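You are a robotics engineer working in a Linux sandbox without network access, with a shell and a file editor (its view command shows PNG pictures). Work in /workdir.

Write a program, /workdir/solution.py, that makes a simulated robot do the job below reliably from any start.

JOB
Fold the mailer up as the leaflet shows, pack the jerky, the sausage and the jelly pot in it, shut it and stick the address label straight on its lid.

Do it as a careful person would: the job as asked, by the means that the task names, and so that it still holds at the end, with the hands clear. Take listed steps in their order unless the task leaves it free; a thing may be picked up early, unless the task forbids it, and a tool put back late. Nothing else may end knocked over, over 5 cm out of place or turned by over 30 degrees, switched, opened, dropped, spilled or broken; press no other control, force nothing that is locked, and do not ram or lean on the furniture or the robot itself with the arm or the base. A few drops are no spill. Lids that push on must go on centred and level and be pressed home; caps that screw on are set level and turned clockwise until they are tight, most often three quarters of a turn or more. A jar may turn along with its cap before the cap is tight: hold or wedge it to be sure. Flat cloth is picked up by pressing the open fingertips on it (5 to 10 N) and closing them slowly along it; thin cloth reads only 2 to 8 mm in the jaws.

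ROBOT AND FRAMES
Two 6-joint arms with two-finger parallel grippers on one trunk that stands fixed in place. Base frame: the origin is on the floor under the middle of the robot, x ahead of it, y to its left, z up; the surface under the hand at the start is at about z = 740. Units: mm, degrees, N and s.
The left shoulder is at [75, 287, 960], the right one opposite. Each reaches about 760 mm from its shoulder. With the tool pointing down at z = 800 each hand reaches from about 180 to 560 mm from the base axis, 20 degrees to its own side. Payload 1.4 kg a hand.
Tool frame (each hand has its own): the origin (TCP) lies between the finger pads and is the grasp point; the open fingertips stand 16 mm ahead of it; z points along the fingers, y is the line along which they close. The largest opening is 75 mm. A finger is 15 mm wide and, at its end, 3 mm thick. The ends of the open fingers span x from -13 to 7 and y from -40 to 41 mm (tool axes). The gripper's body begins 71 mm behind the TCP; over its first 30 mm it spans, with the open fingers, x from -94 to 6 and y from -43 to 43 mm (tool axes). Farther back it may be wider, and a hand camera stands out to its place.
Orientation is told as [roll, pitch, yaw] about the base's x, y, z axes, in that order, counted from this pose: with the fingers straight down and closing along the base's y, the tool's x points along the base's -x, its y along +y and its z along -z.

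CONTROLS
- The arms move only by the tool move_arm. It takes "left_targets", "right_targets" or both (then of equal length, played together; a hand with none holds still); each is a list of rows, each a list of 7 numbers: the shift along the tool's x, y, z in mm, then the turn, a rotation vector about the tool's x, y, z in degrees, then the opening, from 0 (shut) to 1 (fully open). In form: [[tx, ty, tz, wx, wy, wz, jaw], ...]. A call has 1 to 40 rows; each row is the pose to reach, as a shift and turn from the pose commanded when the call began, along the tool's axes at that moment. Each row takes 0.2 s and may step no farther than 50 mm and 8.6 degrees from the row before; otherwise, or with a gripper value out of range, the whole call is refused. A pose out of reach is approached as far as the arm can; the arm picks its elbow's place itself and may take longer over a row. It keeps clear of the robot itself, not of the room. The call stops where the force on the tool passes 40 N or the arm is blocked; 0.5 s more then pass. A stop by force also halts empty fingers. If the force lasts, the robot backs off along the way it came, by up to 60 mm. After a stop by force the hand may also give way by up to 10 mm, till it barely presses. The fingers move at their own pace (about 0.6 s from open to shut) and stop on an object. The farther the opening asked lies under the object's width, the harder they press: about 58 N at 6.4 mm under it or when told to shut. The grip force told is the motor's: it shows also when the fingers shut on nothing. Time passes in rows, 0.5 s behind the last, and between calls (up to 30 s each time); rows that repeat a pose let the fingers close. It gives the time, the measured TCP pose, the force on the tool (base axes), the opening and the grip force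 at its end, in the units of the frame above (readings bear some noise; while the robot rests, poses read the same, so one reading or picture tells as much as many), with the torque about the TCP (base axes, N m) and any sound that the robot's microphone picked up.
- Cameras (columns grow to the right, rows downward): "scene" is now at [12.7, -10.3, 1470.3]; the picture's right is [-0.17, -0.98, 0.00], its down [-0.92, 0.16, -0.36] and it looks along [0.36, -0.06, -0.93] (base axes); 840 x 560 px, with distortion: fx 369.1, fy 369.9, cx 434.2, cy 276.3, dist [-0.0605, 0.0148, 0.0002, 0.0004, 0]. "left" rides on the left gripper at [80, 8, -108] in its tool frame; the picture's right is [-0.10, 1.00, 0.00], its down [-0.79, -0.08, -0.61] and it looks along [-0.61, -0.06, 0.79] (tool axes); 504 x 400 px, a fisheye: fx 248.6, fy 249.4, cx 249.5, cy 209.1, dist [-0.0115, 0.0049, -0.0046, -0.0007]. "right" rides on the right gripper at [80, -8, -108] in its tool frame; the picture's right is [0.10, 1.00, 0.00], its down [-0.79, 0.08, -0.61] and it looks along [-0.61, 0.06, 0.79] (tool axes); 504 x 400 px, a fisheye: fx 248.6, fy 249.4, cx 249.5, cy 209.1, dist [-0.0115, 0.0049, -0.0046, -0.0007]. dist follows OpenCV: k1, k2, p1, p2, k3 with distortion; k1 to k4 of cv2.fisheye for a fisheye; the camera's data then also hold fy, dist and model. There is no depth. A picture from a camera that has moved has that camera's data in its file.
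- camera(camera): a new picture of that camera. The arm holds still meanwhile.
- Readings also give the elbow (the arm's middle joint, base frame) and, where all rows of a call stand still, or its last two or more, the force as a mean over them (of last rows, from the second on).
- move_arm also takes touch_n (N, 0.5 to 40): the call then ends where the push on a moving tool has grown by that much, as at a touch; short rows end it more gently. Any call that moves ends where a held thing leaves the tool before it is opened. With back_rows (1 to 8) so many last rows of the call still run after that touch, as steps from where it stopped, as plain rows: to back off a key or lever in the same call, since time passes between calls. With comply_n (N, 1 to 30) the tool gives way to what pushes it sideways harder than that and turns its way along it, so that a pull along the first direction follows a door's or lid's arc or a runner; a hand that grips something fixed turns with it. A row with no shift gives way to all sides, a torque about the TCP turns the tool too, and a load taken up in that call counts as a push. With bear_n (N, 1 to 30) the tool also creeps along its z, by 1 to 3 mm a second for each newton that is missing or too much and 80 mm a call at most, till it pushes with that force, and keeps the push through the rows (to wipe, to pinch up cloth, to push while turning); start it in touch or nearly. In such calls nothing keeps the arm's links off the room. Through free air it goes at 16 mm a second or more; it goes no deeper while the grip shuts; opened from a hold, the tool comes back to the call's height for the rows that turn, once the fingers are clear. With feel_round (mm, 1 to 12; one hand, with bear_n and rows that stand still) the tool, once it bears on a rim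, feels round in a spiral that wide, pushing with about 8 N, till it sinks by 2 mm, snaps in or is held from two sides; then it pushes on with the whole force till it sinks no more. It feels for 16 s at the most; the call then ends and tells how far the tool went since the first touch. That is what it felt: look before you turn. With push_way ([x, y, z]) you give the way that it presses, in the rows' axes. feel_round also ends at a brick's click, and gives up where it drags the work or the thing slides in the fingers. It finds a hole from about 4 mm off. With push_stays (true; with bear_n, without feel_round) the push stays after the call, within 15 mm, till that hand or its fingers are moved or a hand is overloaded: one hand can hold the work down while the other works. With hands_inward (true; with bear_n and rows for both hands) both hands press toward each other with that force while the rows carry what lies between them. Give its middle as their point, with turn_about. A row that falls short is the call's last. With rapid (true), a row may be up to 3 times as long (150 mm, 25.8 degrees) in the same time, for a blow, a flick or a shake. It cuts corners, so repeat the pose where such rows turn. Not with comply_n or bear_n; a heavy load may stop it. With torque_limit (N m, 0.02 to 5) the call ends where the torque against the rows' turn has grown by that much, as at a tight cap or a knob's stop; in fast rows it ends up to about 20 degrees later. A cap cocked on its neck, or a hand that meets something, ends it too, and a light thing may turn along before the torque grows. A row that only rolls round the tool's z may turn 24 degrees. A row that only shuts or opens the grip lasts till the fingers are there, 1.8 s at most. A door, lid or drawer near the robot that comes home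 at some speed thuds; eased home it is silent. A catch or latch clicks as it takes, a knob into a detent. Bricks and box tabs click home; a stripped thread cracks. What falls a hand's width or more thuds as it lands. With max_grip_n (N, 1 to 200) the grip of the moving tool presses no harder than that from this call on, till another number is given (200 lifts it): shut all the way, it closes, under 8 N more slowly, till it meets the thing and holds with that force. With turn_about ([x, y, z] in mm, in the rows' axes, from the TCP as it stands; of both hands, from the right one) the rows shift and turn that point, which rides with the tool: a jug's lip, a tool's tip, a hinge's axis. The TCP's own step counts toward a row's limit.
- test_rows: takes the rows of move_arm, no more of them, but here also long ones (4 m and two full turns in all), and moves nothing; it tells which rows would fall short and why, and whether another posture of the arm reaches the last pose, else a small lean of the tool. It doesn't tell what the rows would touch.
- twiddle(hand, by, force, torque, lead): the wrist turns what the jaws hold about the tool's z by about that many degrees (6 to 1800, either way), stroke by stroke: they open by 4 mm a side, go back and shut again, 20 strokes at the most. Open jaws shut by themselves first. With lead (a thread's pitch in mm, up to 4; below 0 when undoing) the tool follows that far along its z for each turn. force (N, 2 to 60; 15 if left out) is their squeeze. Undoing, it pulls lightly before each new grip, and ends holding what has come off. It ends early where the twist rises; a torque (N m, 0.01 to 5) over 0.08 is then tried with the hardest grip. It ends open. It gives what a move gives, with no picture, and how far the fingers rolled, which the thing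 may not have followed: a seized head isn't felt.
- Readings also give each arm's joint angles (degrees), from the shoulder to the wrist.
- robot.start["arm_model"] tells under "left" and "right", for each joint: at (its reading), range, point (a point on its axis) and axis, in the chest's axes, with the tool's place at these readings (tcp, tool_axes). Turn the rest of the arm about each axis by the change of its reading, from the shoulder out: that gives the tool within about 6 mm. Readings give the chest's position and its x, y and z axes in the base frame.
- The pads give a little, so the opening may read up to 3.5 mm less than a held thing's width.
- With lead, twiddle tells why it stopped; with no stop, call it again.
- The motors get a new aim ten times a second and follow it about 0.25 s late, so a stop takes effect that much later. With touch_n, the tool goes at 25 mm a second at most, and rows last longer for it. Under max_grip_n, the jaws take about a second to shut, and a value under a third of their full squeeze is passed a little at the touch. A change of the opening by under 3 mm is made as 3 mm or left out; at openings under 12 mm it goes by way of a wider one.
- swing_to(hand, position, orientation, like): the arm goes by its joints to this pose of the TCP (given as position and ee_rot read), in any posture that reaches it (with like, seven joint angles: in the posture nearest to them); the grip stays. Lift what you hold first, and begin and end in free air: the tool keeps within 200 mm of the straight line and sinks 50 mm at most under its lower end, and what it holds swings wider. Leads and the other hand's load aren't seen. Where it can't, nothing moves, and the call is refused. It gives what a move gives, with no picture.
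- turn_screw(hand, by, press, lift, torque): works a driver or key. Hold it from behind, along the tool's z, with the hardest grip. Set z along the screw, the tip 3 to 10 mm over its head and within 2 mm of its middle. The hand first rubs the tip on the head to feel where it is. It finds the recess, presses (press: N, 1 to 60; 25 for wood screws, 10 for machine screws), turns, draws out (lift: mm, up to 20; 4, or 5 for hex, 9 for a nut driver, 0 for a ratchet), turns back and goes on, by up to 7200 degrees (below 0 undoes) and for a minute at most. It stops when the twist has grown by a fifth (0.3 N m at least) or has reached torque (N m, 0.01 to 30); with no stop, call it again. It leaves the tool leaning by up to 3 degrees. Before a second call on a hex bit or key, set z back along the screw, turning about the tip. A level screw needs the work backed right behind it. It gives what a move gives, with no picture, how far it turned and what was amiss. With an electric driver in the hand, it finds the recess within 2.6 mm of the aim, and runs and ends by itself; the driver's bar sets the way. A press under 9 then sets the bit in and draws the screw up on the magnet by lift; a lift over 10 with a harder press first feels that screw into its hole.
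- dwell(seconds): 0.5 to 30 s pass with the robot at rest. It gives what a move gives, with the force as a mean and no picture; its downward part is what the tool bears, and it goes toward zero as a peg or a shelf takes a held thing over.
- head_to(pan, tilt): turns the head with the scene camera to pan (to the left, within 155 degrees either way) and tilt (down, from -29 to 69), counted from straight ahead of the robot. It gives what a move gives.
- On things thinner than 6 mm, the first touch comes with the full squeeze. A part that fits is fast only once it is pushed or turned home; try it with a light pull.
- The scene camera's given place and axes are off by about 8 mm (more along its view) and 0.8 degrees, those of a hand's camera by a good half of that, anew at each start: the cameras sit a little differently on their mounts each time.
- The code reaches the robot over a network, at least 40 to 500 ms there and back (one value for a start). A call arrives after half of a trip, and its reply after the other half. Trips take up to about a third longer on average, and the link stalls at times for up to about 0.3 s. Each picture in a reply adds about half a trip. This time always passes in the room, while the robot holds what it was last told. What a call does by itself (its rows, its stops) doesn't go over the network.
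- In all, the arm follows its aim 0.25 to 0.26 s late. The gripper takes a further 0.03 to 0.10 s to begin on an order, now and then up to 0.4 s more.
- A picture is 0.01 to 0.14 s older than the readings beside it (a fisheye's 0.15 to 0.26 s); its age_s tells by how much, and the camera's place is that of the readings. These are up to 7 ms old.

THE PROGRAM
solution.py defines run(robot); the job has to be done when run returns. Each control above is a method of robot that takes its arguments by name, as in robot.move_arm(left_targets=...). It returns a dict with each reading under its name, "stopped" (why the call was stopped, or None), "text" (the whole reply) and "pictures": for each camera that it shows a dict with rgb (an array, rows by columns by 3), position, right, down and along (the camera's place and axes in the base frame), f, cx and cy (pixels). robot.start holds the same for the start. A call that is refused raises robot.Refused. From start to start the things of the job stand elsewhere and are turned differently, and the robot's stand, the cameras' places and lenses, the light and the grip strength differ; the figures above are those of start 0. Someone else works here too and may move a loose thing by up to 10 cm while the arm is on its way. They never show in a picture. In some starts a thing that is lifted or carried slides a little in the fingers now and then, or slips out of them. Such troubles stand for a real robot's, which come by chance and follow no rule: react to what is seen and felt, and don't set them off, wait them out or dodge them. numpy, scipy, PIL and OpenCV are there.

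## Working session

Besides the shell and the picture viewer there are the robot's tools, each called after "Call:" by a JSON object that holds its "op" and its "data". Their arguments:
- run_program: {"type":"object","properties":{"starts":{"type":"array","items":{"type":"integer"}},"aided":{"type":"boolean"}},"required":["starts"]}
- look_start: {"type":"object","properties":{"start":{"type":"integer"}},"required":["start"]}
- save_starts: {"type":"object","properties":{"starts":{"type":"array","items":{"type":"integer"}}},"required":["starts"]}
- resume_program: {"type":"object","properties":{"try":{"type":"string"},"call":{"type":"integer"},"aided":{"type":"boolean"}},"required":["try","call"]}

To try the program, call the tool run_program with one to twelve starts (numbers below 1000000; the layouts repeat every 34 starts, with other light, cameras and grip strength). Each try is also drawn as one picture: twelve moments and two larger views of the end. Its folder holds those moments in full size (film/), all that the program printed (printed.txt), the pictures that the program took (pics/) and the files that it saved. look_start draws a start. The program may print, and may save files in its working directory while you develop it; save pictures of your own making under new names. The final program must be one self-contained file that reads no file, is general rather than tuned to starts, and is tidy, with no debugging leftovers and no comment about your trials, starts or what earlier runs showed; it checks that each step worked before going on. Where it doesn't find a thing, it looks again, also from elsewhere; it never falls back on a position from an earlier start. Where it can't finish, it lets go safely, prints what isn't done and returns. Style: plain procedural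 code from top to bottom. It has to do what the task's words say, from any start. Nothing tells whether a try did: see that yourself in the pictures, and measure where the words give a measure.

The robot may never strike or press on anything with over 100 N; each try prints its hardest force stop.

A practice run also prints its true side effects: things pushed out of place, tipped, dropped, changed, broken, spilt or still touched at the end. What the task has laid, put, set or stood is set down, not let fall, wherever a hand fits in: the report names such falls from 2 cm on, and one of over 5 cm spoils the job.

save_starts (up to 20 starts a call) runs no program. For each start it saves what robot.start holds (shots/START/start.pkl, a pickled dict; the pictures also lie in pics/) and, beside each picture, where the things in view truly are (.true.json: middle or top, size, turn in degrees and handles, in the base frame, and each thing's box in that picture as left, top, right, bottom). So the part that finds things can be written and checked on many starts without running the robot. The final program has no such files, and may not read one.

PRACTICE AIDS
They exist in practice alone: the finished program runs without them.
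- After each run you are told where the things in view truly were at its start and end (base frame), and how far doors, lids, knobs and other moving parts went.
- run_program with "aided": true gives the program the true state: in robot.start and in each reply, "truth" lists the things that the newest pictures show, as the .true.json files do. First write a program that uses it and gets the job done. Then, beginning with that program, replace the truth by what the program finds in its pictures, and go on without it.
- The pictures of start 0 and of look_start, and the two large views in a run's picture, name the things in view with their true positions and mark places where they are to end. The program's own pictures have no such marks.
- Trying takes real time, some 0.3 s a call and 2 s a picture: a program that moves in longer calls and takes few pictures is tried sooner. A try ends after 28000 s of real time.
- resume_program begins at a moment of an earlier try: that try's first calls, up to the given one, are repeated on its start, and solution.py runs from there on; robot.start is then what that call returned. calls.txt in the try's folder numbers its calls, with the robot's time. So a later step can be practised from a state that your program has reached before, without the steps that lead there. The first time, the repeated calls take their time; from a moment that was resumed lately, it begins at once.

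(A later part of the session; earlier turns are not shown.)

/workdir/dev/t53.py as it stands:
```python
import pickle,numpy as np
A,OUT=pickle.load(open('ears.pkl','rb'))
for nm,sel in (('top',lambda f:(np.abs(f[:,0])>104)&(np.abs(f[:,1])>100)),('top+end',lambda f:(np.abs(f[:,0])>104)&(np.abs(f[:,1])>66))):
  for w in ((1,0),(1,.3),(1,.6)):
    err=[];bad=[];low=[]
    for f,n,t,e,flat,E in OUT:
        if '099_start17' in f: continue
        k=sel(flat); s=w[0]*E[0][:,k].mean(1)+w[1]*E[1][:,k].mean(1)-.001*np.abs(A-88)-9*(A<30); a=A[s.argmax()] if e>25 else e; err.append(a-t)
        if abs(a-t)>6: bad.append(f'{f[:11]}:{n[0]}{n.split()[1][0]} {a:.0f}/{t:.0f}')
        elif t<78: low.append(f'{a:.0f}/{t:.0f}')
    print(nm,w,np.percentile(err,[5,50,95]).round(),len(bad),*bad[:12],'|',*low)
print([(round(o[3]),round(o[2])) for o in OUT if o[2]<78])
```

```bash
cd /workdir; sed -n '1,/^def carry_to/p' src/4_fold.py
```

```text
# ---------------------------------------------------------------- lifting flat panels

def hold_down(hand, point, R, bias):
    """Press the floor on the table with shut fingertips."""
    travel(hand, tip(point + 110 * Z, R, 0))
    touch = tip(point + 4 * Z, R)
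    move(hand, tip(point + 25 * Z, R), step=25)
    move(hand, touch, lean(hand, touch, -4 * Z), step=8)
    spot = vec(*point[:2], where(hand)[2])
    if spot[2] > TABLE_Z + 12:
        raise Failure(f'the {hand} hand did not get down to the floor of the mailer')
    for force in (19, 15, 12):
        if not move(hand, lean(hand, tip(spot, R), bias - force * Z), step=6):
            break


def toward_robot(way):
    across = np.cross(Z, way)
    return across if across[0] < 0 else -across


def lifter(hand, edge, way, radius):
    """What a hand needs to swing a panel up: its free edge, the way to its hinge and how far that is."""
    camera_side = toward_robot(way)
    return SimpleNamespace(hand=hand, edge=edge, way=way, radius=radius, camera_side=camera_side, ground=0, shift=0,
                           face=3 * np.sign(frame(-Z, camera_side)[:, 1] @ way))


def at_edge(lift, ahead, height, push=0, up=0, tilt=-8, back=0):
    """Shut fingertips, flat side first, `ahead` of where the edge lay; `back` leans the hand toward the robot."""
    R = rot(np.cross(Z, lift.camera_side), back) @ tilted(lift.way, tilt, lift.camera_side)
    pose = tip(lift.edge + ahead * lift.way + (lift.ground + height) * Z, R, 0, y=lift.face)
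    return lean(lift.hand, pose, push * lift.way + up * Z)


def on_arc(lift, angle, reach, force=0, push=0, tilt=45, back=0, under=2):
    """Fingertips on the panel's underside, `reach` from its hinge; `push` is a force toward the hinge."""
    c, s = cos_sin(angle)
    return at_edge(lift, lift.shift + lift.radius - reach * c - under * s, reach * s + under * (.75 - c),
                   push * c + force * s, force * c - push * s, tilt, back)


def got_to(lift):
    offset = where(lift.hand, vec(0, lift.face, TIP[2])) - lift.edge
    return offset @ lift.way, offset[2] - lift.ground


def creep_to_edge(lift, aim):
    """The fingertips would stick on the table, so they float just over it until the edge stops them."""
    height = 1.5
    move(lift.hand, at_edge(lift, aim - 4, height + 3), at_edge(lift, aim, height), step=6)
    for _ in range(14):
        ahead, over = got_to(lift)
        if aim - ahead > 12 or ahead > 9:
            break
        height += np.clip(1 - over, -1, 1)
        aim += 3.5 * (abs(1 - over) < .7 or aim - ahead > 6)
        move(lift.hand, at_edge(lift, ahead, height, .17 * (aim - ahead)))
    ahead = got_to(lift)[0]
    move(lift.hand, *[at_edge(lift, ahead, 0, 1.5, -2.5)] * 2, at_edge(lift, ahead, 0, 2.8, -1), step=4)
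    lift.shift = np.clip(got_to(lift)[0], -8, 8)


def hook(lift, first_lift, crease):
    """Get the fingertips under the free edge of a flat panel and lift it by 20 degrees.

    The edge is first raised by friction and let go, which leaves a gap under it for the second
    go. `crease` is the force that bends it.
    """
    hand = lift.hand
    travel(hand, at_edge(lift, -18, 90))
    move(hand, at_edge(lift, -18, 15), step=25)
    move(hand, at_edge(lift, -16, 3), at_edge(lift, -16, 0, 0, -3), step=8)
    lift.ground += np.clip(got_to(lift)[1], -5, 5)
    move(hand, at_edge(lift, -16, 5))
    creep_to_edge(lift, -12)
    move(hand, *(at_edge(lift, lift.shift, first_lift + more, 2.8, 2.2) for more in (-1, 0)), step=3)
    move(hand, at_edge(lift, lift.shift - 12, first_lift + 2), step=10)
    creep_to_edge(lift, lift.shift - 10)
    firm, yielding = max(2.8, crease), 10 if crease > 3 else 20
    arc = [on_arc(lift, angle, lift.radius, 1 + crease * min(1, angle / yielding), 2.8 if angle < 5 else firm, tilt, under=0)
           for angle, tilt in ((1, 0), (2, 10), (3, 20), (4, 30), (6, 40), (8, 45), (12, 45), (16, 45), (20, 45))]
    move(hand, *arc[:6], step=5)
    move(hand, *arc[6:], step=8)


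# ---------------------------------------------------------------- front and back wall

def overbend(lift, start, tilt, force):
    """Bend a wall far over, until its ears meet the sides with this force, so that it springs back to upright."""
    follow(lift.hand, [on_arc(lift, angle, 56, tilt=tilt) for angle in (*np.arange(start, 140, 8), 143)], 22)
    for angle in np.arange(146, 163, 2):
        follow(lift.hand, [on_arc(lift, angle, 56, tilt=tilt)], 26)
        c, s = cos_sin(angle)
        if felt(lift.hand) @ (s * lift.way + c * Z) > force:
            break
    dwell(20)
    move(lift.hand, on_arc(lift, 130, 56, 4, tilt=tilt), on_arc(lift, 105, 56, 2, tilt=tilt),
         on_arc(lift, 75, 56, tilt=tilt), on_arc(lift, 25, 56, tilt=55), step=15)


def look_at_walls(**expected):
    """Look with both hands aside. Bending a wall far over also bends its ears and the lid back."""
    ranges = {'front': (0, 110), 'back': (0, 110), 'lid': (-70, 50)}
    ranges.update({f'{side} {wall} ear': (-50, 130) for side in SIDE for wall in ('front', 'back')})
    park('left', 'right')
    look('left', 'right', **{name: (expected.get(name, S.box[name]), *limits) for name, limits in ranges.items()
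                             if name in ('front', 'back') or S.box[PANELS[name][0]] > 30})


def fold_front_wall():
    for _ in range(6):
        way = box_way(0, 1, 0)
        lift = lifter('right', box_point(25, -131, 0), way, 69)
        hold_down('left', box_point(25, 25, 0), tilted(-way, 30, toward_robot(way)), -2.5 * way)
        if S.box['front'] < 25:
            hook(lift, 4, 4.5)
            move('right', on_arc(lift, 30, 66, 4, 3), on_arc(lift, 45, 58, 4, 1),
                 *(on_arc(lift, angle, 55, 4.5) for angle in (60, 75, 85)), step=8)
            look('right', front=(75, 0, 110))
        else:
            travel('right', on_arc(lift, 45, 160))
            move('right', on_arc(lift, 8, 95), on_arc(lift, 12, 60), on_arc(lift, S.box['front'] - 10, 56), step=15)
        if S.box['front'] >= 25:
            overbend(lift, S.box['front'] + 10, 45, 12)
            S.box['front'] = 85
        move('right', on_arc(lift, 20, 110), on_arc(lift, 45, 160), step=25)
        lift_off('left')
        look_at_walls()
        if S.box['front'] > 72:
            return
    raise Failure('the front wall could not be folded up')


def fold_back_wall():
    """The lid is lifted by its flap; the fingertips then slide down it to the back wall."""
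    for _ in range(6):
        way = box_way(0, -1, 0)
        lift = lifter('left', box_point(0, 313, 0), way, 251)
        hold_down('right', box_point(0, -24, 0), tilted(-way, 10, toward_robot(way)), -2.5 * way)
        if S.box['back'] + S.box['lid'] < 30:
            hook(lift, 35, 1.3)
            move('left', on_arc(lift, 22, 240, 1.5, 1, 60), on_arc(lift, 24, 212, 1.5, 1, 70), on_arc(lift, 28, 172, 2, 1, 70),
                 on_arc(lift, 40, 160, 2, 0, 68), on_arc(lift, 55, 150, 2, 0, 66), on_arc(lift, 70, 140, 2, 0, 65), step=15)
            move('left', on_arc(lift, 68, 100, 2, 0, 65), on_arc(lift, 66, 56, 3, 1, 65), on_arc(lift, 85, 56, 5, 0, 60), step=12)
            look('left', back=(80, 0, 110), lid=(0, -40, 40))
        else:
            travel('left', on_arc(lift, 20, 290, tilt=55))
            move('left', on_arc(lift, 14, 255, tilt=62), on_arc(lift, 18, 130, tilt=65), on_arc(lift, 25, 56, tilt=58), step=20)
        if S.box['back'] >= 25:
            overbend(lift, S.box['back'] + 5, 52, 18)
            S.box.update(back=80, lid=-30)
        move('left', on_arc(lift, 20, 130, tilt=65), on_arc(lift, 20, 255, tilt=62), step=20)
        lift_off('right')
        look_at_walls()
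        if S.box['back'] > 68:
            return
    raise Failure('the back wall could not be folded up')


def carrying_poses(hand, heading, goal):
    """Poses that pinch the front wall and slide the mailer toward `goal`, as far as the hand reaches."""
    start = vec(S.box['x'], S.box['y'], S.box['yaw'])
    change = vec(*(goal[:2] - start[:2]), wrap(goal[2] - start[2]))
    along = 35 * np.sign(box_way(1, 0, 0) @ vec(-.5, SIDE[hand], 0)) * (abs(change[2]) > 25)
    poses = []
    for x, y, yaw in np.linspace(start, start + change, 13):
        p, R, _ = tip(vec(x, y, TABLE_Z) + rot(Z, yaw) @ vec(along, -63, 38), frame(-Z, rot(Z, yaw + heading) @ X))
        if min(ease(hand, (p + height * Z, R)) for height in (0, 70)) < 5:
            break
        poses.append(((p, R, None), {'x': x, 'y': y, 'yaw': yaw}))
    return hand, poses


def carry_to(spot, slack=12):
```

```bash
cd /workdir; for s in 55 57 54; do echo "--- $s"; sed -n '/== 4/,/== 5/p' runs/116_start$s/log.txt | cut -c1-170 | tail -22; done
```

```text
--- 55
== 4 folding up the back wall call 237 t410 real 579
  269 hook:1319 B=5 lid=5 l[ 1 310 36]g0
  270 hook:1320 B=11 lid=11 tf=4 l[ 1 297 84]g0
  271 fold_back_wa:1379 B=66 lid=9 tf=-1 l[ 0 110 129]g0
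  272 fold_back_wa:1381 B=81 lid=0 l[ 0 70 51]g0
  275 LOOK fold_back_wa:1382 d0.059 3.4s err 3.7,-3.8,0.2 B=80/81 rfe=-18/-15
  276 overbend:1327 B=89 l[ 0 65 59]g0
  277 overbend:1327 B=93 l[ 1 61 58]g0
  278 overbend:1327 B=102 l[-1 53 54]g0
  279 overbend:1327 B=107 l[-1 48 54]g0
  280 overbend:1327 B=113 lid=-9 l[ 1 43 50]g0
  281 overbend:1327 B=120 lid=-18 l[ 1 37 47]g0
  282 overbend:1327 B=132 lid=-35 l[ 1 28 41]g0
  283 overbend:1327 M387,-23,0 y3 t0 B=138 lid=-43 lbe=-5 rbe=-5 l[ 1 22 38]g0
  284 overbend:1329 B=140 lid=-46 lbe=-10 rbe=-10 l[ 1 19 36]g0
  felt [  1.  -18.5 -11.1] [ 1. 19. 36.]
  285 overbend:1333 M387,-25,0 y4 t0 lbe=-12 rbe=-12 
  286 overbend:1334 B=77 lid=-25 lbe=-1 rbe=-1 l[ 2 113 22]g0
  295 LOOK look_at_wall:1343 d0.001 2.3s err 4.7,-4.1,-0.2 B=80/77 lid=-32/-25 lbe=-5/-1 rfe=-18/-15 rbe=-5/-1
== 5 folding in the right ears call 295 t527 real 769
--- 57
  204 hook:1314 B=0 lid=-0 l[ -1 324 37]g0
  221 hook:1319 B=5 lid=5 l[ -2 308 37]g0
  222 hook:1320 B=12 lid=11 tf=3 l[ -1 295 86]g0
  223 fold_back_wa:1379 B=65 lid=9 tf=-1 l[ -1 109 131]g0
  224 fold_back_wa:1381 B=89 lid=0 l[ 2 62 70]g0
  227 LOOK fold_back_wa:1382 d0.014 0.6s err 2.5,8.3,0.5 F=83/86 B=90/89 rfe=-16/-11
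  228 overbend:1327 B=95 l[-3 54 56]g0
  230 overbend:1327 B=107 lid=-4 l[-2 43 49]g0
  231 overbend:1327 B=112 lid=-10 l[ 0 37 52]g0
  232 overbend:1327 B=118 lid=-20 l[ 0 30 50]g0
  233 overbend:1327 B=132 lid=-39 l[ 0 19 43]g0
  234 overbend:1327 B=136 lid=-44 lbe=-2 rbe=-2 l[ 0 16 41]g0
  235 overbend:1329 B=140 lid=-48 lbe=-9 rbe=-9 l[-1 13 38]g0
  felt [  0.2 -15.8  -8.5] [-1. 13. 38.]
  236 overbend:1329 B=143 lid=-53 lbe=-16 rbe=-16 l[-1 11 35]g0
  felt [  0.  -16.5 -10. ] [-1. 11. 35.]
  237 overbend:1329 B=145 lid=-55 lbe=-21 rbe=-21 l[-1 10 34]g0
  felt [  0.1 -17.4 -11.8] [-1. 10. 34.]
  238 overbend:1333 B=147 lid=-58 lbe=-28 rbe=-28 
  239 overbend:1334 B=80 lid=-31 lbe=-13 rbe=-13 l[ -4 110 22]g0
  248 LOOK look_at_wall:1343 d0.000 2.3s err 4.2,2.9,1.4 F=88/86 lbe=-21/-13 rfe=-18/-11 rbe=-18/-13
== 5 folding in the right ears call 248 t437 real 637
--- 54
  269 LOOK fold_back_wa:1382 d0.029 3.5s err 2.6,-1.9,-0.6 B=89/90 rfe=-15/-11
  270 overbend:1327 B=97 l[ 1 54 69]g0
  271 overbend:1327 B=93 l[-10 60 39]g0
  272 overbend:1327 B=104 l[-5 51 44]g0
  273 overbend:1327 B=111 lid=-8 l[ 1 41 54]g0
  274 overbend:1327 B=117 lid=-17 l[ 1 34 55]g0
  275 overbend:1327 B=128 lid=-33 l[ 1 24 49]g0
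  276 overbend:1327 B=136 lid=-43 lbe=-3 rbe=-3 l[ 1 18 43]g0
  277 overbend:1329 B=140 lid=-48 lbe=-9 rbe=-9 l[ 1 16 41]g0
  felt [ -0.3 -12.2  -8.2] [ 1. 16. 41.]
  278 overbend:1329 B=142 lid=-51 lbe=-14 rbe=-14 l[ 1 14 39]g0
  felt [ -0.5 -12.6 -10. ] [ 1. 14. 39.]
  279 overbend:1329 B=143 lid=-52 lbe=-18 rbe=-18 l[ 1 14 37]g0
  felt [ -0.9 -13.2 -11.6] [ 1. 14. 37.]
  280 overbend:1329 B=146 lid=-55 lbe=-24 rbe=-24 l[ 1 12 35]g0
  felt [ -1.1 -13.8 -13. ] [ 1. 12. 35.]
  281 overbend:1329 B=148 lid=-58 lbe=-30 rbe=-30 l[ 1 11 32]g0
  felt [ -1.6 -13.7 -14.2] [ 1. 11. 32.]
  282 overbend:1333 B=156 lid=-67 lbe=-60 rbe=-60 
  283 overbend:1334 B=86 lid=-37 lbe=-33 rbe=-33 l[ -1 114 23]g0
  292 LOOK look_at_wall:1343 d0.000 2.3s err 1.8,-4.2,-0.3 B=84/86 lid=-36/-37 lbe=-35/-33 rfe=-15/-11 rbe=-36/-33
== 5 folding in the right ears call 292 t515 real 752
```

```bash
cd /workdir/dev; cat > t52.py <<'E'
import re,glob,sys,numpy as np
for run in sorted(sum((glob.glob(f'/workdir/runs/{p}_*') for p in sys.argv[1:]),[])):
    t=open(run+'/log.txt').read(); m=re.search(r'== 4 .*?== 5',t,re.S)
    if not m: continue
    B=0; o=[]; k=0; e=0
    for l in m[0].split('\n'):
        if 'LOOK' in l:
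            o.append('err%s'%re.search(r'err \S+?,(\S+?),',l)[1]); continue
        x=re.search(r'\bB=(\d+)',l); B=int(x[1]) if x else B
        x=re.search(r'\brbe=(-?\d+)',l); e=int(x[1]) if x else e
        if 'felt' in l:
            f,p=[np.array(s.split(),float) for s in re.findall(r'\[(.*?)\]',l)]
            a=np.radians(146+2*k); k+=1
            o.append(f"{B}:a{180-np.degrees(np.arctan2(p[2]-1.5,61.5-p[1])):.0f} f{-f[1]*np.sin(a)+f[2]*np.cos(a):.0f}")
        elif 'overbend' in l and k: o.append(f'>{B}({e})')
    print(run[-11:],*o)
E
python t52.py 109 111 116; grep -o "back wall turns from 90 (shut) to 0 (open) degrees: [^;]*" -r ../runs/116_*/printed.txt | head -3
```

```text
/109_start0 err-1.0 141:a140 f17 >144(-18) 144:a144 f18 >146(-25) >80(-12) err-1.7
109_start10 err1.3 139:a142 f15 >142(-14) 142:a144 f17 >144(-19) 144:a146 f18 >146(-24) 146:a148 f19 >147(-29) >80(-14) err-0.3
109_start12 err3.4 140:a142 f16 >143(-16) 143:a145 f17 >143(-19) 143:a147 f18 >145(-22) 145:a148 f19 >145(-26) >80(-12) err-2.3
109_start18 err4.1 139:a141 f15 >142(-13) 142:a143 f17 >144(-18) 144:a146 f18 >146(-26) >80(-12) err4.5
109_start19 err-2.5 142:a142 f17 >144(-18) 144:a145 f19 >145(-25) >80(-11) err-2.8
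/109_start2 err-1.4 141:a140 f16 >143(-17) 143:a143 f18 >145(-22) 145:a146 f19 >147(-28) >80(-13) err-2.1
109_start25 err-0.3 140:a140 f17 >144(-18) 144:a143 f19 >145(-24) >79(-11) err-2.8
/109_start3 err-3.8 141:a140 f18 >143(-17) 143:a145 f18 >144(-20) 144:a146 f19 >146(-26) >80(-12) err-1.3
109_start30 err-0.1 138:a143 f15 >140(-11) 140:a145 f17 >142(-14) 142:a146 f18 >142(-17) >78(-6) err-1.0
109_start31 err-1.9 139:a138 f14 >141(-13) 141:a141 f15 >143(-17) 143:a142 f17 >144(-21) 144:a144 f18 >147(-28) >80(-13) err0.7
/109_start7 err-4.2 138:a141 f15 >141(-11) 141:a144 f17 >141(-14) 141:a145 f19 >142(-15) >78(-1) err-5.6
/109_start9 err-6.6 139:a144 f16 >142(-14) 142:a148 f16 >142(-17) 142:a148 f18 >144(-20) 144:a150 f19 >147(-28) >80(-13) err-3.9
/111_start1 err-0.5 139:a144 f14 >139(-9) 139:a145 f17 >141(-12) 141:a147 f19 >141(-14) >77(-1) err-3.9
111_start12 err3.7 139:a143 f14 >141(-12) 141:a144 f16 >143(-16) 143:a146 f17 >143(-18) 143:a148 f19 >145(-24) >79(-10) err-2.7
111_start16 err-1.4 138:a143 f14 >141(-10) 141:a145 f15 >141(-14) 141:a146 f16 >143(-17) 143:a148 f18 >143(-20) 143:a149 f20 >146(-25) >80(-11) err-8.0
111_start19 err-2.2 141:a144 f15 >143(-17) 143:a145 f17 >143(-19) 143:a146 f20 >146(-26) >80(-12) err-2.4
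111_start25 err0.0 140:a142 f15 >142(-14) 142:a143 f18 >144(-18) 144:a145 f21 >146(-25) >79(-12) err-1.8
111_start29 err-0.7 139:a141 f16 >140(-11) 140:a144 f18 >143(-17) 143:a146 f19 >145(-24) >79(-11) err0.3
/111_start3 err-1.2 139:a142 f15 >142(-13) 142:a146 f16 >143(-18) 143:a146 f19 >143(-23) >79(-10) err-0.8
111_start30 err-0.0 140:a143 f16 >142(-14) 142:a145 f18 >142(-16) 142:a146 f20 >142(-19) >78(-8) err-1.3
111_start33 err-5.3 139:a140 f17 >141(-13) 141:a144 f18 >143(-18) >78(-6) err-6.9
/111_start5 err-4.8 err-4.9 err-4.6 err-4.9 err-4.1 141:a143 f17 >143(-17) 143:a145 f19 >146(-25) >79(-11) err-7.5
/111_start7 err-4.1 140:a142 f17 >143(-17) 143:a144 f19 >145(-22) >79(-10) err-5.2
/111_start9 err-7.2 141:a142 f16 >143(-17) 143:a144 f17 >145(-22) 145:a147 f19 >148(-32) >81(-16) err-4.0
116_start38 err-2.2 138:a142 f16 >142(-13) 142:a146 f18 >143(-18) 143:a148 f19 >146(-25) >79(-11) err-3.7
116_start40 err3.7 140:a143 f15 >142(-14) 142:a146 f17 >142(-16) 142:a146 f19 >142(-19) >78(-8) err1.0
116_start42 err-0.8 141:a142 f16 >142(-15) 142:a144 f18 >142(-18) 142:a146 f20 >145(-23) >79(-10) err-3.1
116_start45 err-0.3 141:a143 f17 >143(-18) 143:a146 f19 >143(-22) >79(-10) err-3.4
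116_start47 err-3.1 138:a143 f14 >140(-10) 140:a144 f16 >142(-14) 142:a147 f17 >142(-16) 142:a147 f19 >142(-19) >78(-8) err-6.0
116_start48 err2.4 140:a141 f15 >142(-15) 142:a143 f17 >142(-16) 142:a144 f19 >144(-21) >79(-9) err0.7
116_start49 err4.4 140:a141 f17 >142(-16) 142:a143 f19 >142(-20) >78(-8) err3.0
116_start51 err-7.2 137:a137 f14 >140(-9) 140:a140 f16 >142(-14) 142:a142 f17 >144(-19) 144:a144 f18 >147(-28) >80(-13) err-4.5
116_start54 err-1.9 140:a139 f14 >142(-14) 142:a142 f15 >143(-18) 143:a143 f17 >146(-24) 146:a146 f18 >148(-30) 148:a149 f19 >156(-60) >86(-33) err-4.2
116_start55 err-3.8 140:a141 f20 >140(-12) >77(-1) err-4.1
116_start56 err3.5 140:a144 f18 >142(-14) >77(-1) err4.8
116_start57 err8.3 140:a143 f16 >143(-16) 143:a146 f17 >145(-21) 145:a148 f19 >147(-28) >80(-13) err2.9
```

```bash
cd /workdir/dev; sed -e "s/== 4 .\*?== 5/== 3 .*?== 4/; s/\\\\bB=/\\\\bF=/; s/rbe=/rfe=/; s/61.5-p\[1\]/61.5+p[1]/; s/-f\[1\]\*np.sin/f[1]*np.sin/" t52.py > t53.py; python t53.py 111 116 | sed 's/err[-0-9.]* //g'; grep -n "felt(" ../src/*.py; sed -n '/^def carry_to/,/^def right_back_wall/p' ../src/4_fold.py
```

```text
/111_start1 141:a137 f10 >144(-18) 144:a141 f12 >145(-25) >87(-11) err-1.1
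111_start12 140:a136 f11 >144(-18) 144:a141 f14 >146(-28) >87(-12) err2.1
111_start16 140:a139 f10 >143(-17) 143:a142 f13 >145(-23) >86(-10) err-6.1
111_start19 141:a139 f10 >143(-18) 143:a142 f12 >146(-24) 146:a144 f14 >148(-30) >88(-14) err-2.2
111_start25 142:a137 f11 >144(-19) 144:a140 f13 >146(-26) >87(-12) err-0.3
111_start29 137:a135 f9 >140(-9) 140:a137 f10 >143(-16) 143:a143 f12 >143(-21) >86(-9) err1.3
/111_start3 140:a137 f9 >143(-16) 143:a140 f12 >145(-23) 145:a142 f14 >148(-30) >88(-14) err-1.0
111_start30 138:a136 f9 >140(-11) 140:a138 f10 >143(-17) 143:a141 f12 >145(-23) >86(-10) err-0.7
111_start33 140:a138 f10 >143(-16) 143:a141 f12 >144(-22) >86(-9) err-5.7
/111_start5 141:a138 f11 >143(-18) 143:a141 f13 >145(-24) >86(-11) err-5.3
/111_start7 138:a135 f9 >141(-13) 141:a139 f12 >144(-19) 144:a141 f13 >146(-26) >87(-12) err-4.8
/111_start9 140:a135 f10 >143(-17) 143:a138 f12 >145(-24) >86(-11) err-3.4
116_start38 137:a133 f7 >140(-9) 140:a135 f9 >142(-15) 142:a138 f11 >144(-20) 144:a140 f13 >146(-26) >87(-12) err-2.9
116_start40 139:a135 f9 >142(-14) 142:a139 f11 >143(-18) 143:a141 f13 >145(-24) >86(-11) err2.1
116_start42 141:a136 f10 >143(-18) 143:a139 f13 >145(-25) >87(-11) err-1.5
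116_start45 141:a139 f10 >144(-19) 144:a142 f12 >146(-27) >87(-12) err-1.1
116_start47 141:a136 f11 >144(-19) 144:a140 f13 >146(-28) >87(-13) err-3.5
116_start48 141:a136 f10 >144(-18) 144:a139 f13 >146(-26) >87(-12) err1.2
116_start49 140:a139 f8 >143(-16) 143:a141 f10 >145(-22) 145:a143 f12 >148(-30) >88(-14) err5.1
116_start51 139:a134 f10 >142(-15) 142:a137 f12 >144(-20) 144:a139 f13 >146(-28) >87(-13) err-3.4
116_start54 140:a139 f10 >143(-18) 143:a142 f12 >145(-24) >86(-11) err-2.3
116_start55 141:a139 f9 >143(-18) 143:a142 f11 >145(-23) 145:a144 f13 >148(-30) >88(-15) err-3.3
116_start56 140:a139 f10 >143(-18) 143:a141 f12 >146(-26) >87(-12) err4.7
116_start57 139:a136 f9 >142(-14) 142:a138 f11 >142(-18) 142:a140 f13 >145(-25) >86(-11) err6.0
../src/1_core.py:226:def felt(hand, at=TIP):
../src/4_fold.py:95:        if felt(lift.hand) @ (s * lift.way + c * Z) > force:
def carry_to(spot, slack=12):
    """Slide the mailer to a spot by its front wall, in as many bites as it takes."""
    for _ in range(6):
        if is_at(spot, slack):
            return
        hands = ('right', 'left') if S.box['yaw'] < -50 else ('right',)
        hand, route = max((carrying_poses(hand, heading, vec(*S.spots[spot])) for hand in hands for heading in (0, 180)),
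                          key=lambda option: len(option[1]))
        if len(route) < 2:
            break
        (p, R, _), away = route[0][0], box_way(0, -7, 0)
        travel(hand, (p + away + 70 * Z, R, 60))
        move(hand, (p + away + 12 * Z, R, None), (p, R, None), step=20)
        jaws(hand, 0, 30)
        move(hand, *(pose for pose, _ in route[1:]), step=15)
        jaws(hand, 45)
        lift_off(hand, height=70)
        S.box.update(route[-1][1])
        look_at_walls()
    raise Failure('the mailer could not be brought into place')


# ---------------------------------------------------------------- the sides

EAR_ANGLES = (-35, 0, 45, 90, 150)
# At these angles of an ear: the bearing of the wrist from the fingertips, the tilt, the camera's bearing,
# and how far from the hinge and how high the fingertips touch.
EAR_HAND = {'front': ((-58, -58, -42, -22, -10), (20, 39, 45, 52, 55), (-15, -35, -55, -70, -80), [43] * 5, [13] * 5),
            'back': ((12, 11, 4, -25, -40), (53, 53, 55, 56, 61), (-80, -77, -80, -110, -128),
                     (40, 39, 40, 39, 36), (13, 13, 13, 13, 25))}


def hold_floor(side):
    s = -SIDE[side]
    R = rot(box_way(1, 0, 0), 23) @ tilted(box_way(s, 0, 0), 8, box_way(0, -1, 0))
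    hold_down(OTHER[side], box_point(-45 * s, -14, 0), R, box_way(s, 0, 0))


def release_floor(side):
    """The holding hand leans outward as it rises, for the other one is near by now."""
    hand, outward = OTHER[side], box_way(SIDE[side], 0, 0)
    R = rot(np.cross(Z, outward), 14) @ true_pose(hand, read_joints(hand), S.errors[hand])[1]
    move(hand, tip(where(hand) + 15 * outward + 110 * Z, R), step=20)


def on_ear(side, wall, angle, off=(0, 0, 0)):
    """Fingertips low down on an ear's outer face; `off` shifts them outward, away from the floor and up."""
    s, e = -SIDE[side], 1 if wall == 'back' else -1
    (c, n), (ce, ne) = cos_sin(S.box[wall]), cos_sin(angle)
    up, inward = vec(0, e * c, n), vec(0, -e * n, c)
    bearing, tilt, camera, reach, height = (np.interp(angle, EAR_ANGLES, values) for values in EAR_HAND[wall])
    outward, camera_side = (box_way(*(rot(Z, turn) @ X * (s, 1, 1))) for turn in (bearing - off[0] / 4, camera))
    point = vec(97.5 * s, 61.5 * e, 1.5) + height * up + reach * (ce * s * X + ne * inward) + vec(s, e, 1) * off
    return against(box_point(*point), box_way(*(ce * inward - ne * s * X)), tilted(-outward, tilt, camera_side))


def fold_ear(side, wall):
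    """Push an ear round until it nearly lies against its wall; it springs back to square."""
    start = np.clip(S.box[f'{side} {wall} ear'] - 22, -55, 60)
    off = (55, 8, 4) if wall == 'back' and start < 40 else (0, 0, 0)
    travel(side, on_ear(side, wall, start, np.add(off, (0, 0, 100))))
    move(side, on_ear(side, wall, start, off), on_ear(side, wall, start), step=20)
    follow(side, [on_ear(side, wall, angle) for angle in (*np.arange(start + 15, 145, 15), 152, 152)], 4)
    dwell(8)
    move(side, *(on_ear(side, wall, angle) for angle in (130, 100, 75, 55)), step=15)
    move(side, on_ear(side, wall, 55, (45, 0, 10)), on_ear(side, wall, 55, (55, 0, 100)), step=25)


def behind_wing(side, back, lid, off=0, x=105):
    """Fingertips `off` behind the lid's wing, with back wall and lid at these angles."""
    s = -SIDE[side]
    (c, n), (cl, nl) = cos_sin(back), cos_sin(back + lid)
    point, normal = box_point(x * s, 61.5 + 69 * c + 80 * cl, 1.5 + 69 * n + 80 * nl), box_way(0, -nl, cl)
    return against(point - off * normal, normal, tilted(unit(box_way(-s, .15, 0)), 66, box_way(0, -1, 0)))


def right_back_wall(side):
```

```bash
cd /workdir; sed -n '/== 6/,/== 7/p' runs/116_start55/log.txt | tail -n +36 | cut -c1-150 | head -40; sed -n '/== 5/,/== 6/p' runs/116_start54/log.txt | cut -c1-150 | grep -v carry_to | head -70
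```

```text
  474 right_back_w:1493 B=90 r[106 78 150]g0
  475 right_back_w:1493 B=91 lid=-0 r[106 70 150]g0
  476 right_back_w:1493 lid=2 rw=6 r[106 64 150]g0
  477 right_back_w:1493 lid=7 r[106 56 151]g0
  478 right_back_w:1493 rw=8 r[106 55 152]g0
  479 right_back_w:1493 rw=10 r[106 53 151]g0
  481 right_back_w:1495 lid=-1 rw=1 ri=104 r[183 115 141]g0
  484 right_front_:1508 F=86 B=83 r[ 80 -77 46]g0
  488 LOOK right_walls:1603 d0.023 0.6s err 2.7,-3.0,0.1 lid=-1/-1 rfe=85/90 rbe=84/90 ro=100/90 rt=96/74 ri=94/105
  489 release_floo:1453 M371,41,1 y-88 t0 F=85 lid=-3 l[-59 -21 113]g0
  493 lock_side:1577 M370,36,1 y-88 t0 ri=106 r[94 25 15]g9
  494 lock_side:1580 rt=73 r[94 26 16]g15
  495 lock_side:1581 rbe=91 rt=79 ri=100 r[95 36 23]g15
  496 lock_side:1583 M373,38,0 y-89 t0 F=86 B=86 r[95 37 24]g9 heard:click, click
  498 lock_side:1585 B=87 r[96 34 21]g9
  499 lock_side:1586 M372,38,4 y-89 t2 F=88 rt=92 ri=87 r[94 35 20]g20
  500 lock_side:1587 M371,37,0 y-88 t0 r[93 37 23]g14
  509 LOOK fold_side:1634 d0.012 0.7s err 2.8,-4.1,-0.1 rfe=85/90 rbe=85/90 ro=101/90 ri=93/87
== 7 folding in the left ears call 509 t936 real 1428
== 5 folding in the right ears call 292 t515 real 752
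  305 LOOK look_at_wall:1343 d0.000 2.5s err 0.7,-2.5,-0.2 B=78/80 lid=-34/-38 lbe=-33/-32 rfe=-13/-11 rbe=-33/-33
  313 look_at_wall:1342 lbe=-31 r[382 -34 224]g75
  318 LOOK look_at_wall:1343 d0.003 2.3s err 0.2,-3.1,-0.0 lid=-36/-38
  326 fold_ear:1473 rfe=-8 r[139 -71 14]g0
  327 fold_ear:1473 F=89 rfe=3 r[141 -63 14]g0
  328 fold_ear:1473 F=92 rfe=16 r[143 -53 13]g0
  329 fold_ear:1473 rfe=32 r[138 -40 13]g0
  330 fold_ear:1473 rfe=55 r[126 -27 17]g0
  331 fold_ear:1473 rfe=71 r[114 -19 20]g0
  332 fold_ear:1473 F=89 rfe=84 r[102 -16 19]g0
  333 fold_ear:1473 F=87 rfe=97 r[ 94 -18 18]g0
  334 fold_ear:1473 rfe=108 r[ 86 -19 18]g0
  335 fold_ear:1473 rfe=129 r[ 73 -24 17]g0
  336 fold_ear:1473 F=81 rfe=149 r[ 63 -34 18]g0
  339 fold_ear:1475 rfe=89 r[128 -32 15]g0
  342 fold_ear:1472 rbe=-32 r[116 103  7]g0
  343 fold_ear:1473 rbe=-20 r[122 92  4]g0
  344 fold_ear:1473 rbe=-13 r[130 87 10]g0
  345 fold_ear:1473 rbe=-4 r[135 78 12]g0
  346 fold_ear:1473 rbe=6 r[137 70 13]g0
  347 fold_ear:1473 rbe=20 r[140 59 14]g0
  348 fold_ear:1473 rbe=34 r[136 47 17]g0
  349 fold_ear:1473 rbe=44 r[131 40 19]g0
  350 fold_ear:1473 rbe=65 r[119 28 22]g0
  351 fold_ear:1473 rbe=77 r[110 27 21]g0
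  352 fold_ear:1473 rbe=92 r[98 23 22]g0
  353 fold_ear:1473 rbe=106 r[88 28 29]g0
  354 fold_ear:1473 rbe=121 r[77 33 29]g0
  355 fold_ear:1473 rbe=134 r[72 40 30]g0
  356 fold_ear:1473 rbe=143 r[67 42 28]g0
  357 fold_ear:1473 rbe=150 r[66 47 30]g0
  359 fold_ear:1475 rbe=90 r[125 34 20]g0
  363 LOOK fold_ears:1616 d0.005 1.1s err 0.9,-1.9,-0.0 F=81/81 lid=-32/-38 rfe=86/89 rbe=87/90
  366 right_back_w:1493 B=88 r[106 138 120]g0
  367 right_back_w:1493 B=92 lid=-35 r[105 125 131]g0
  368 right_back_w:1493 lid=-28 rw=2 r[105 113 139]g0
  369 right_back_w:1493 lid=-19 rw=5 r[106 96 145]g0
  370 right_back_w:1493 lid=-12 rw=6 r[106 83 148]g0
  371 right_back_w:1493 lid=-1 r[105 64 151]g0
  372 right_back_w:1493 lid=4 rw=8 r[106 54 150]g0
  373 right_back_w:1493 M383,29,0 y-91 t0 r[106 53 151]g0
  375 right_back_w:1495 lid=-8 rw=1 r[185 116 140]g0
  378 right_front_:1508 F=92 r[ 80 -74 44]g0
  379 right_front_:1509 F=87 r[ 81 -96 107]g0
  382 LOOK right_walls:1603 d0.021 0.7s err 1.1,-1.9,0.1 B=91/92
== 6 locking the right side call 382 t693 real 1002
```

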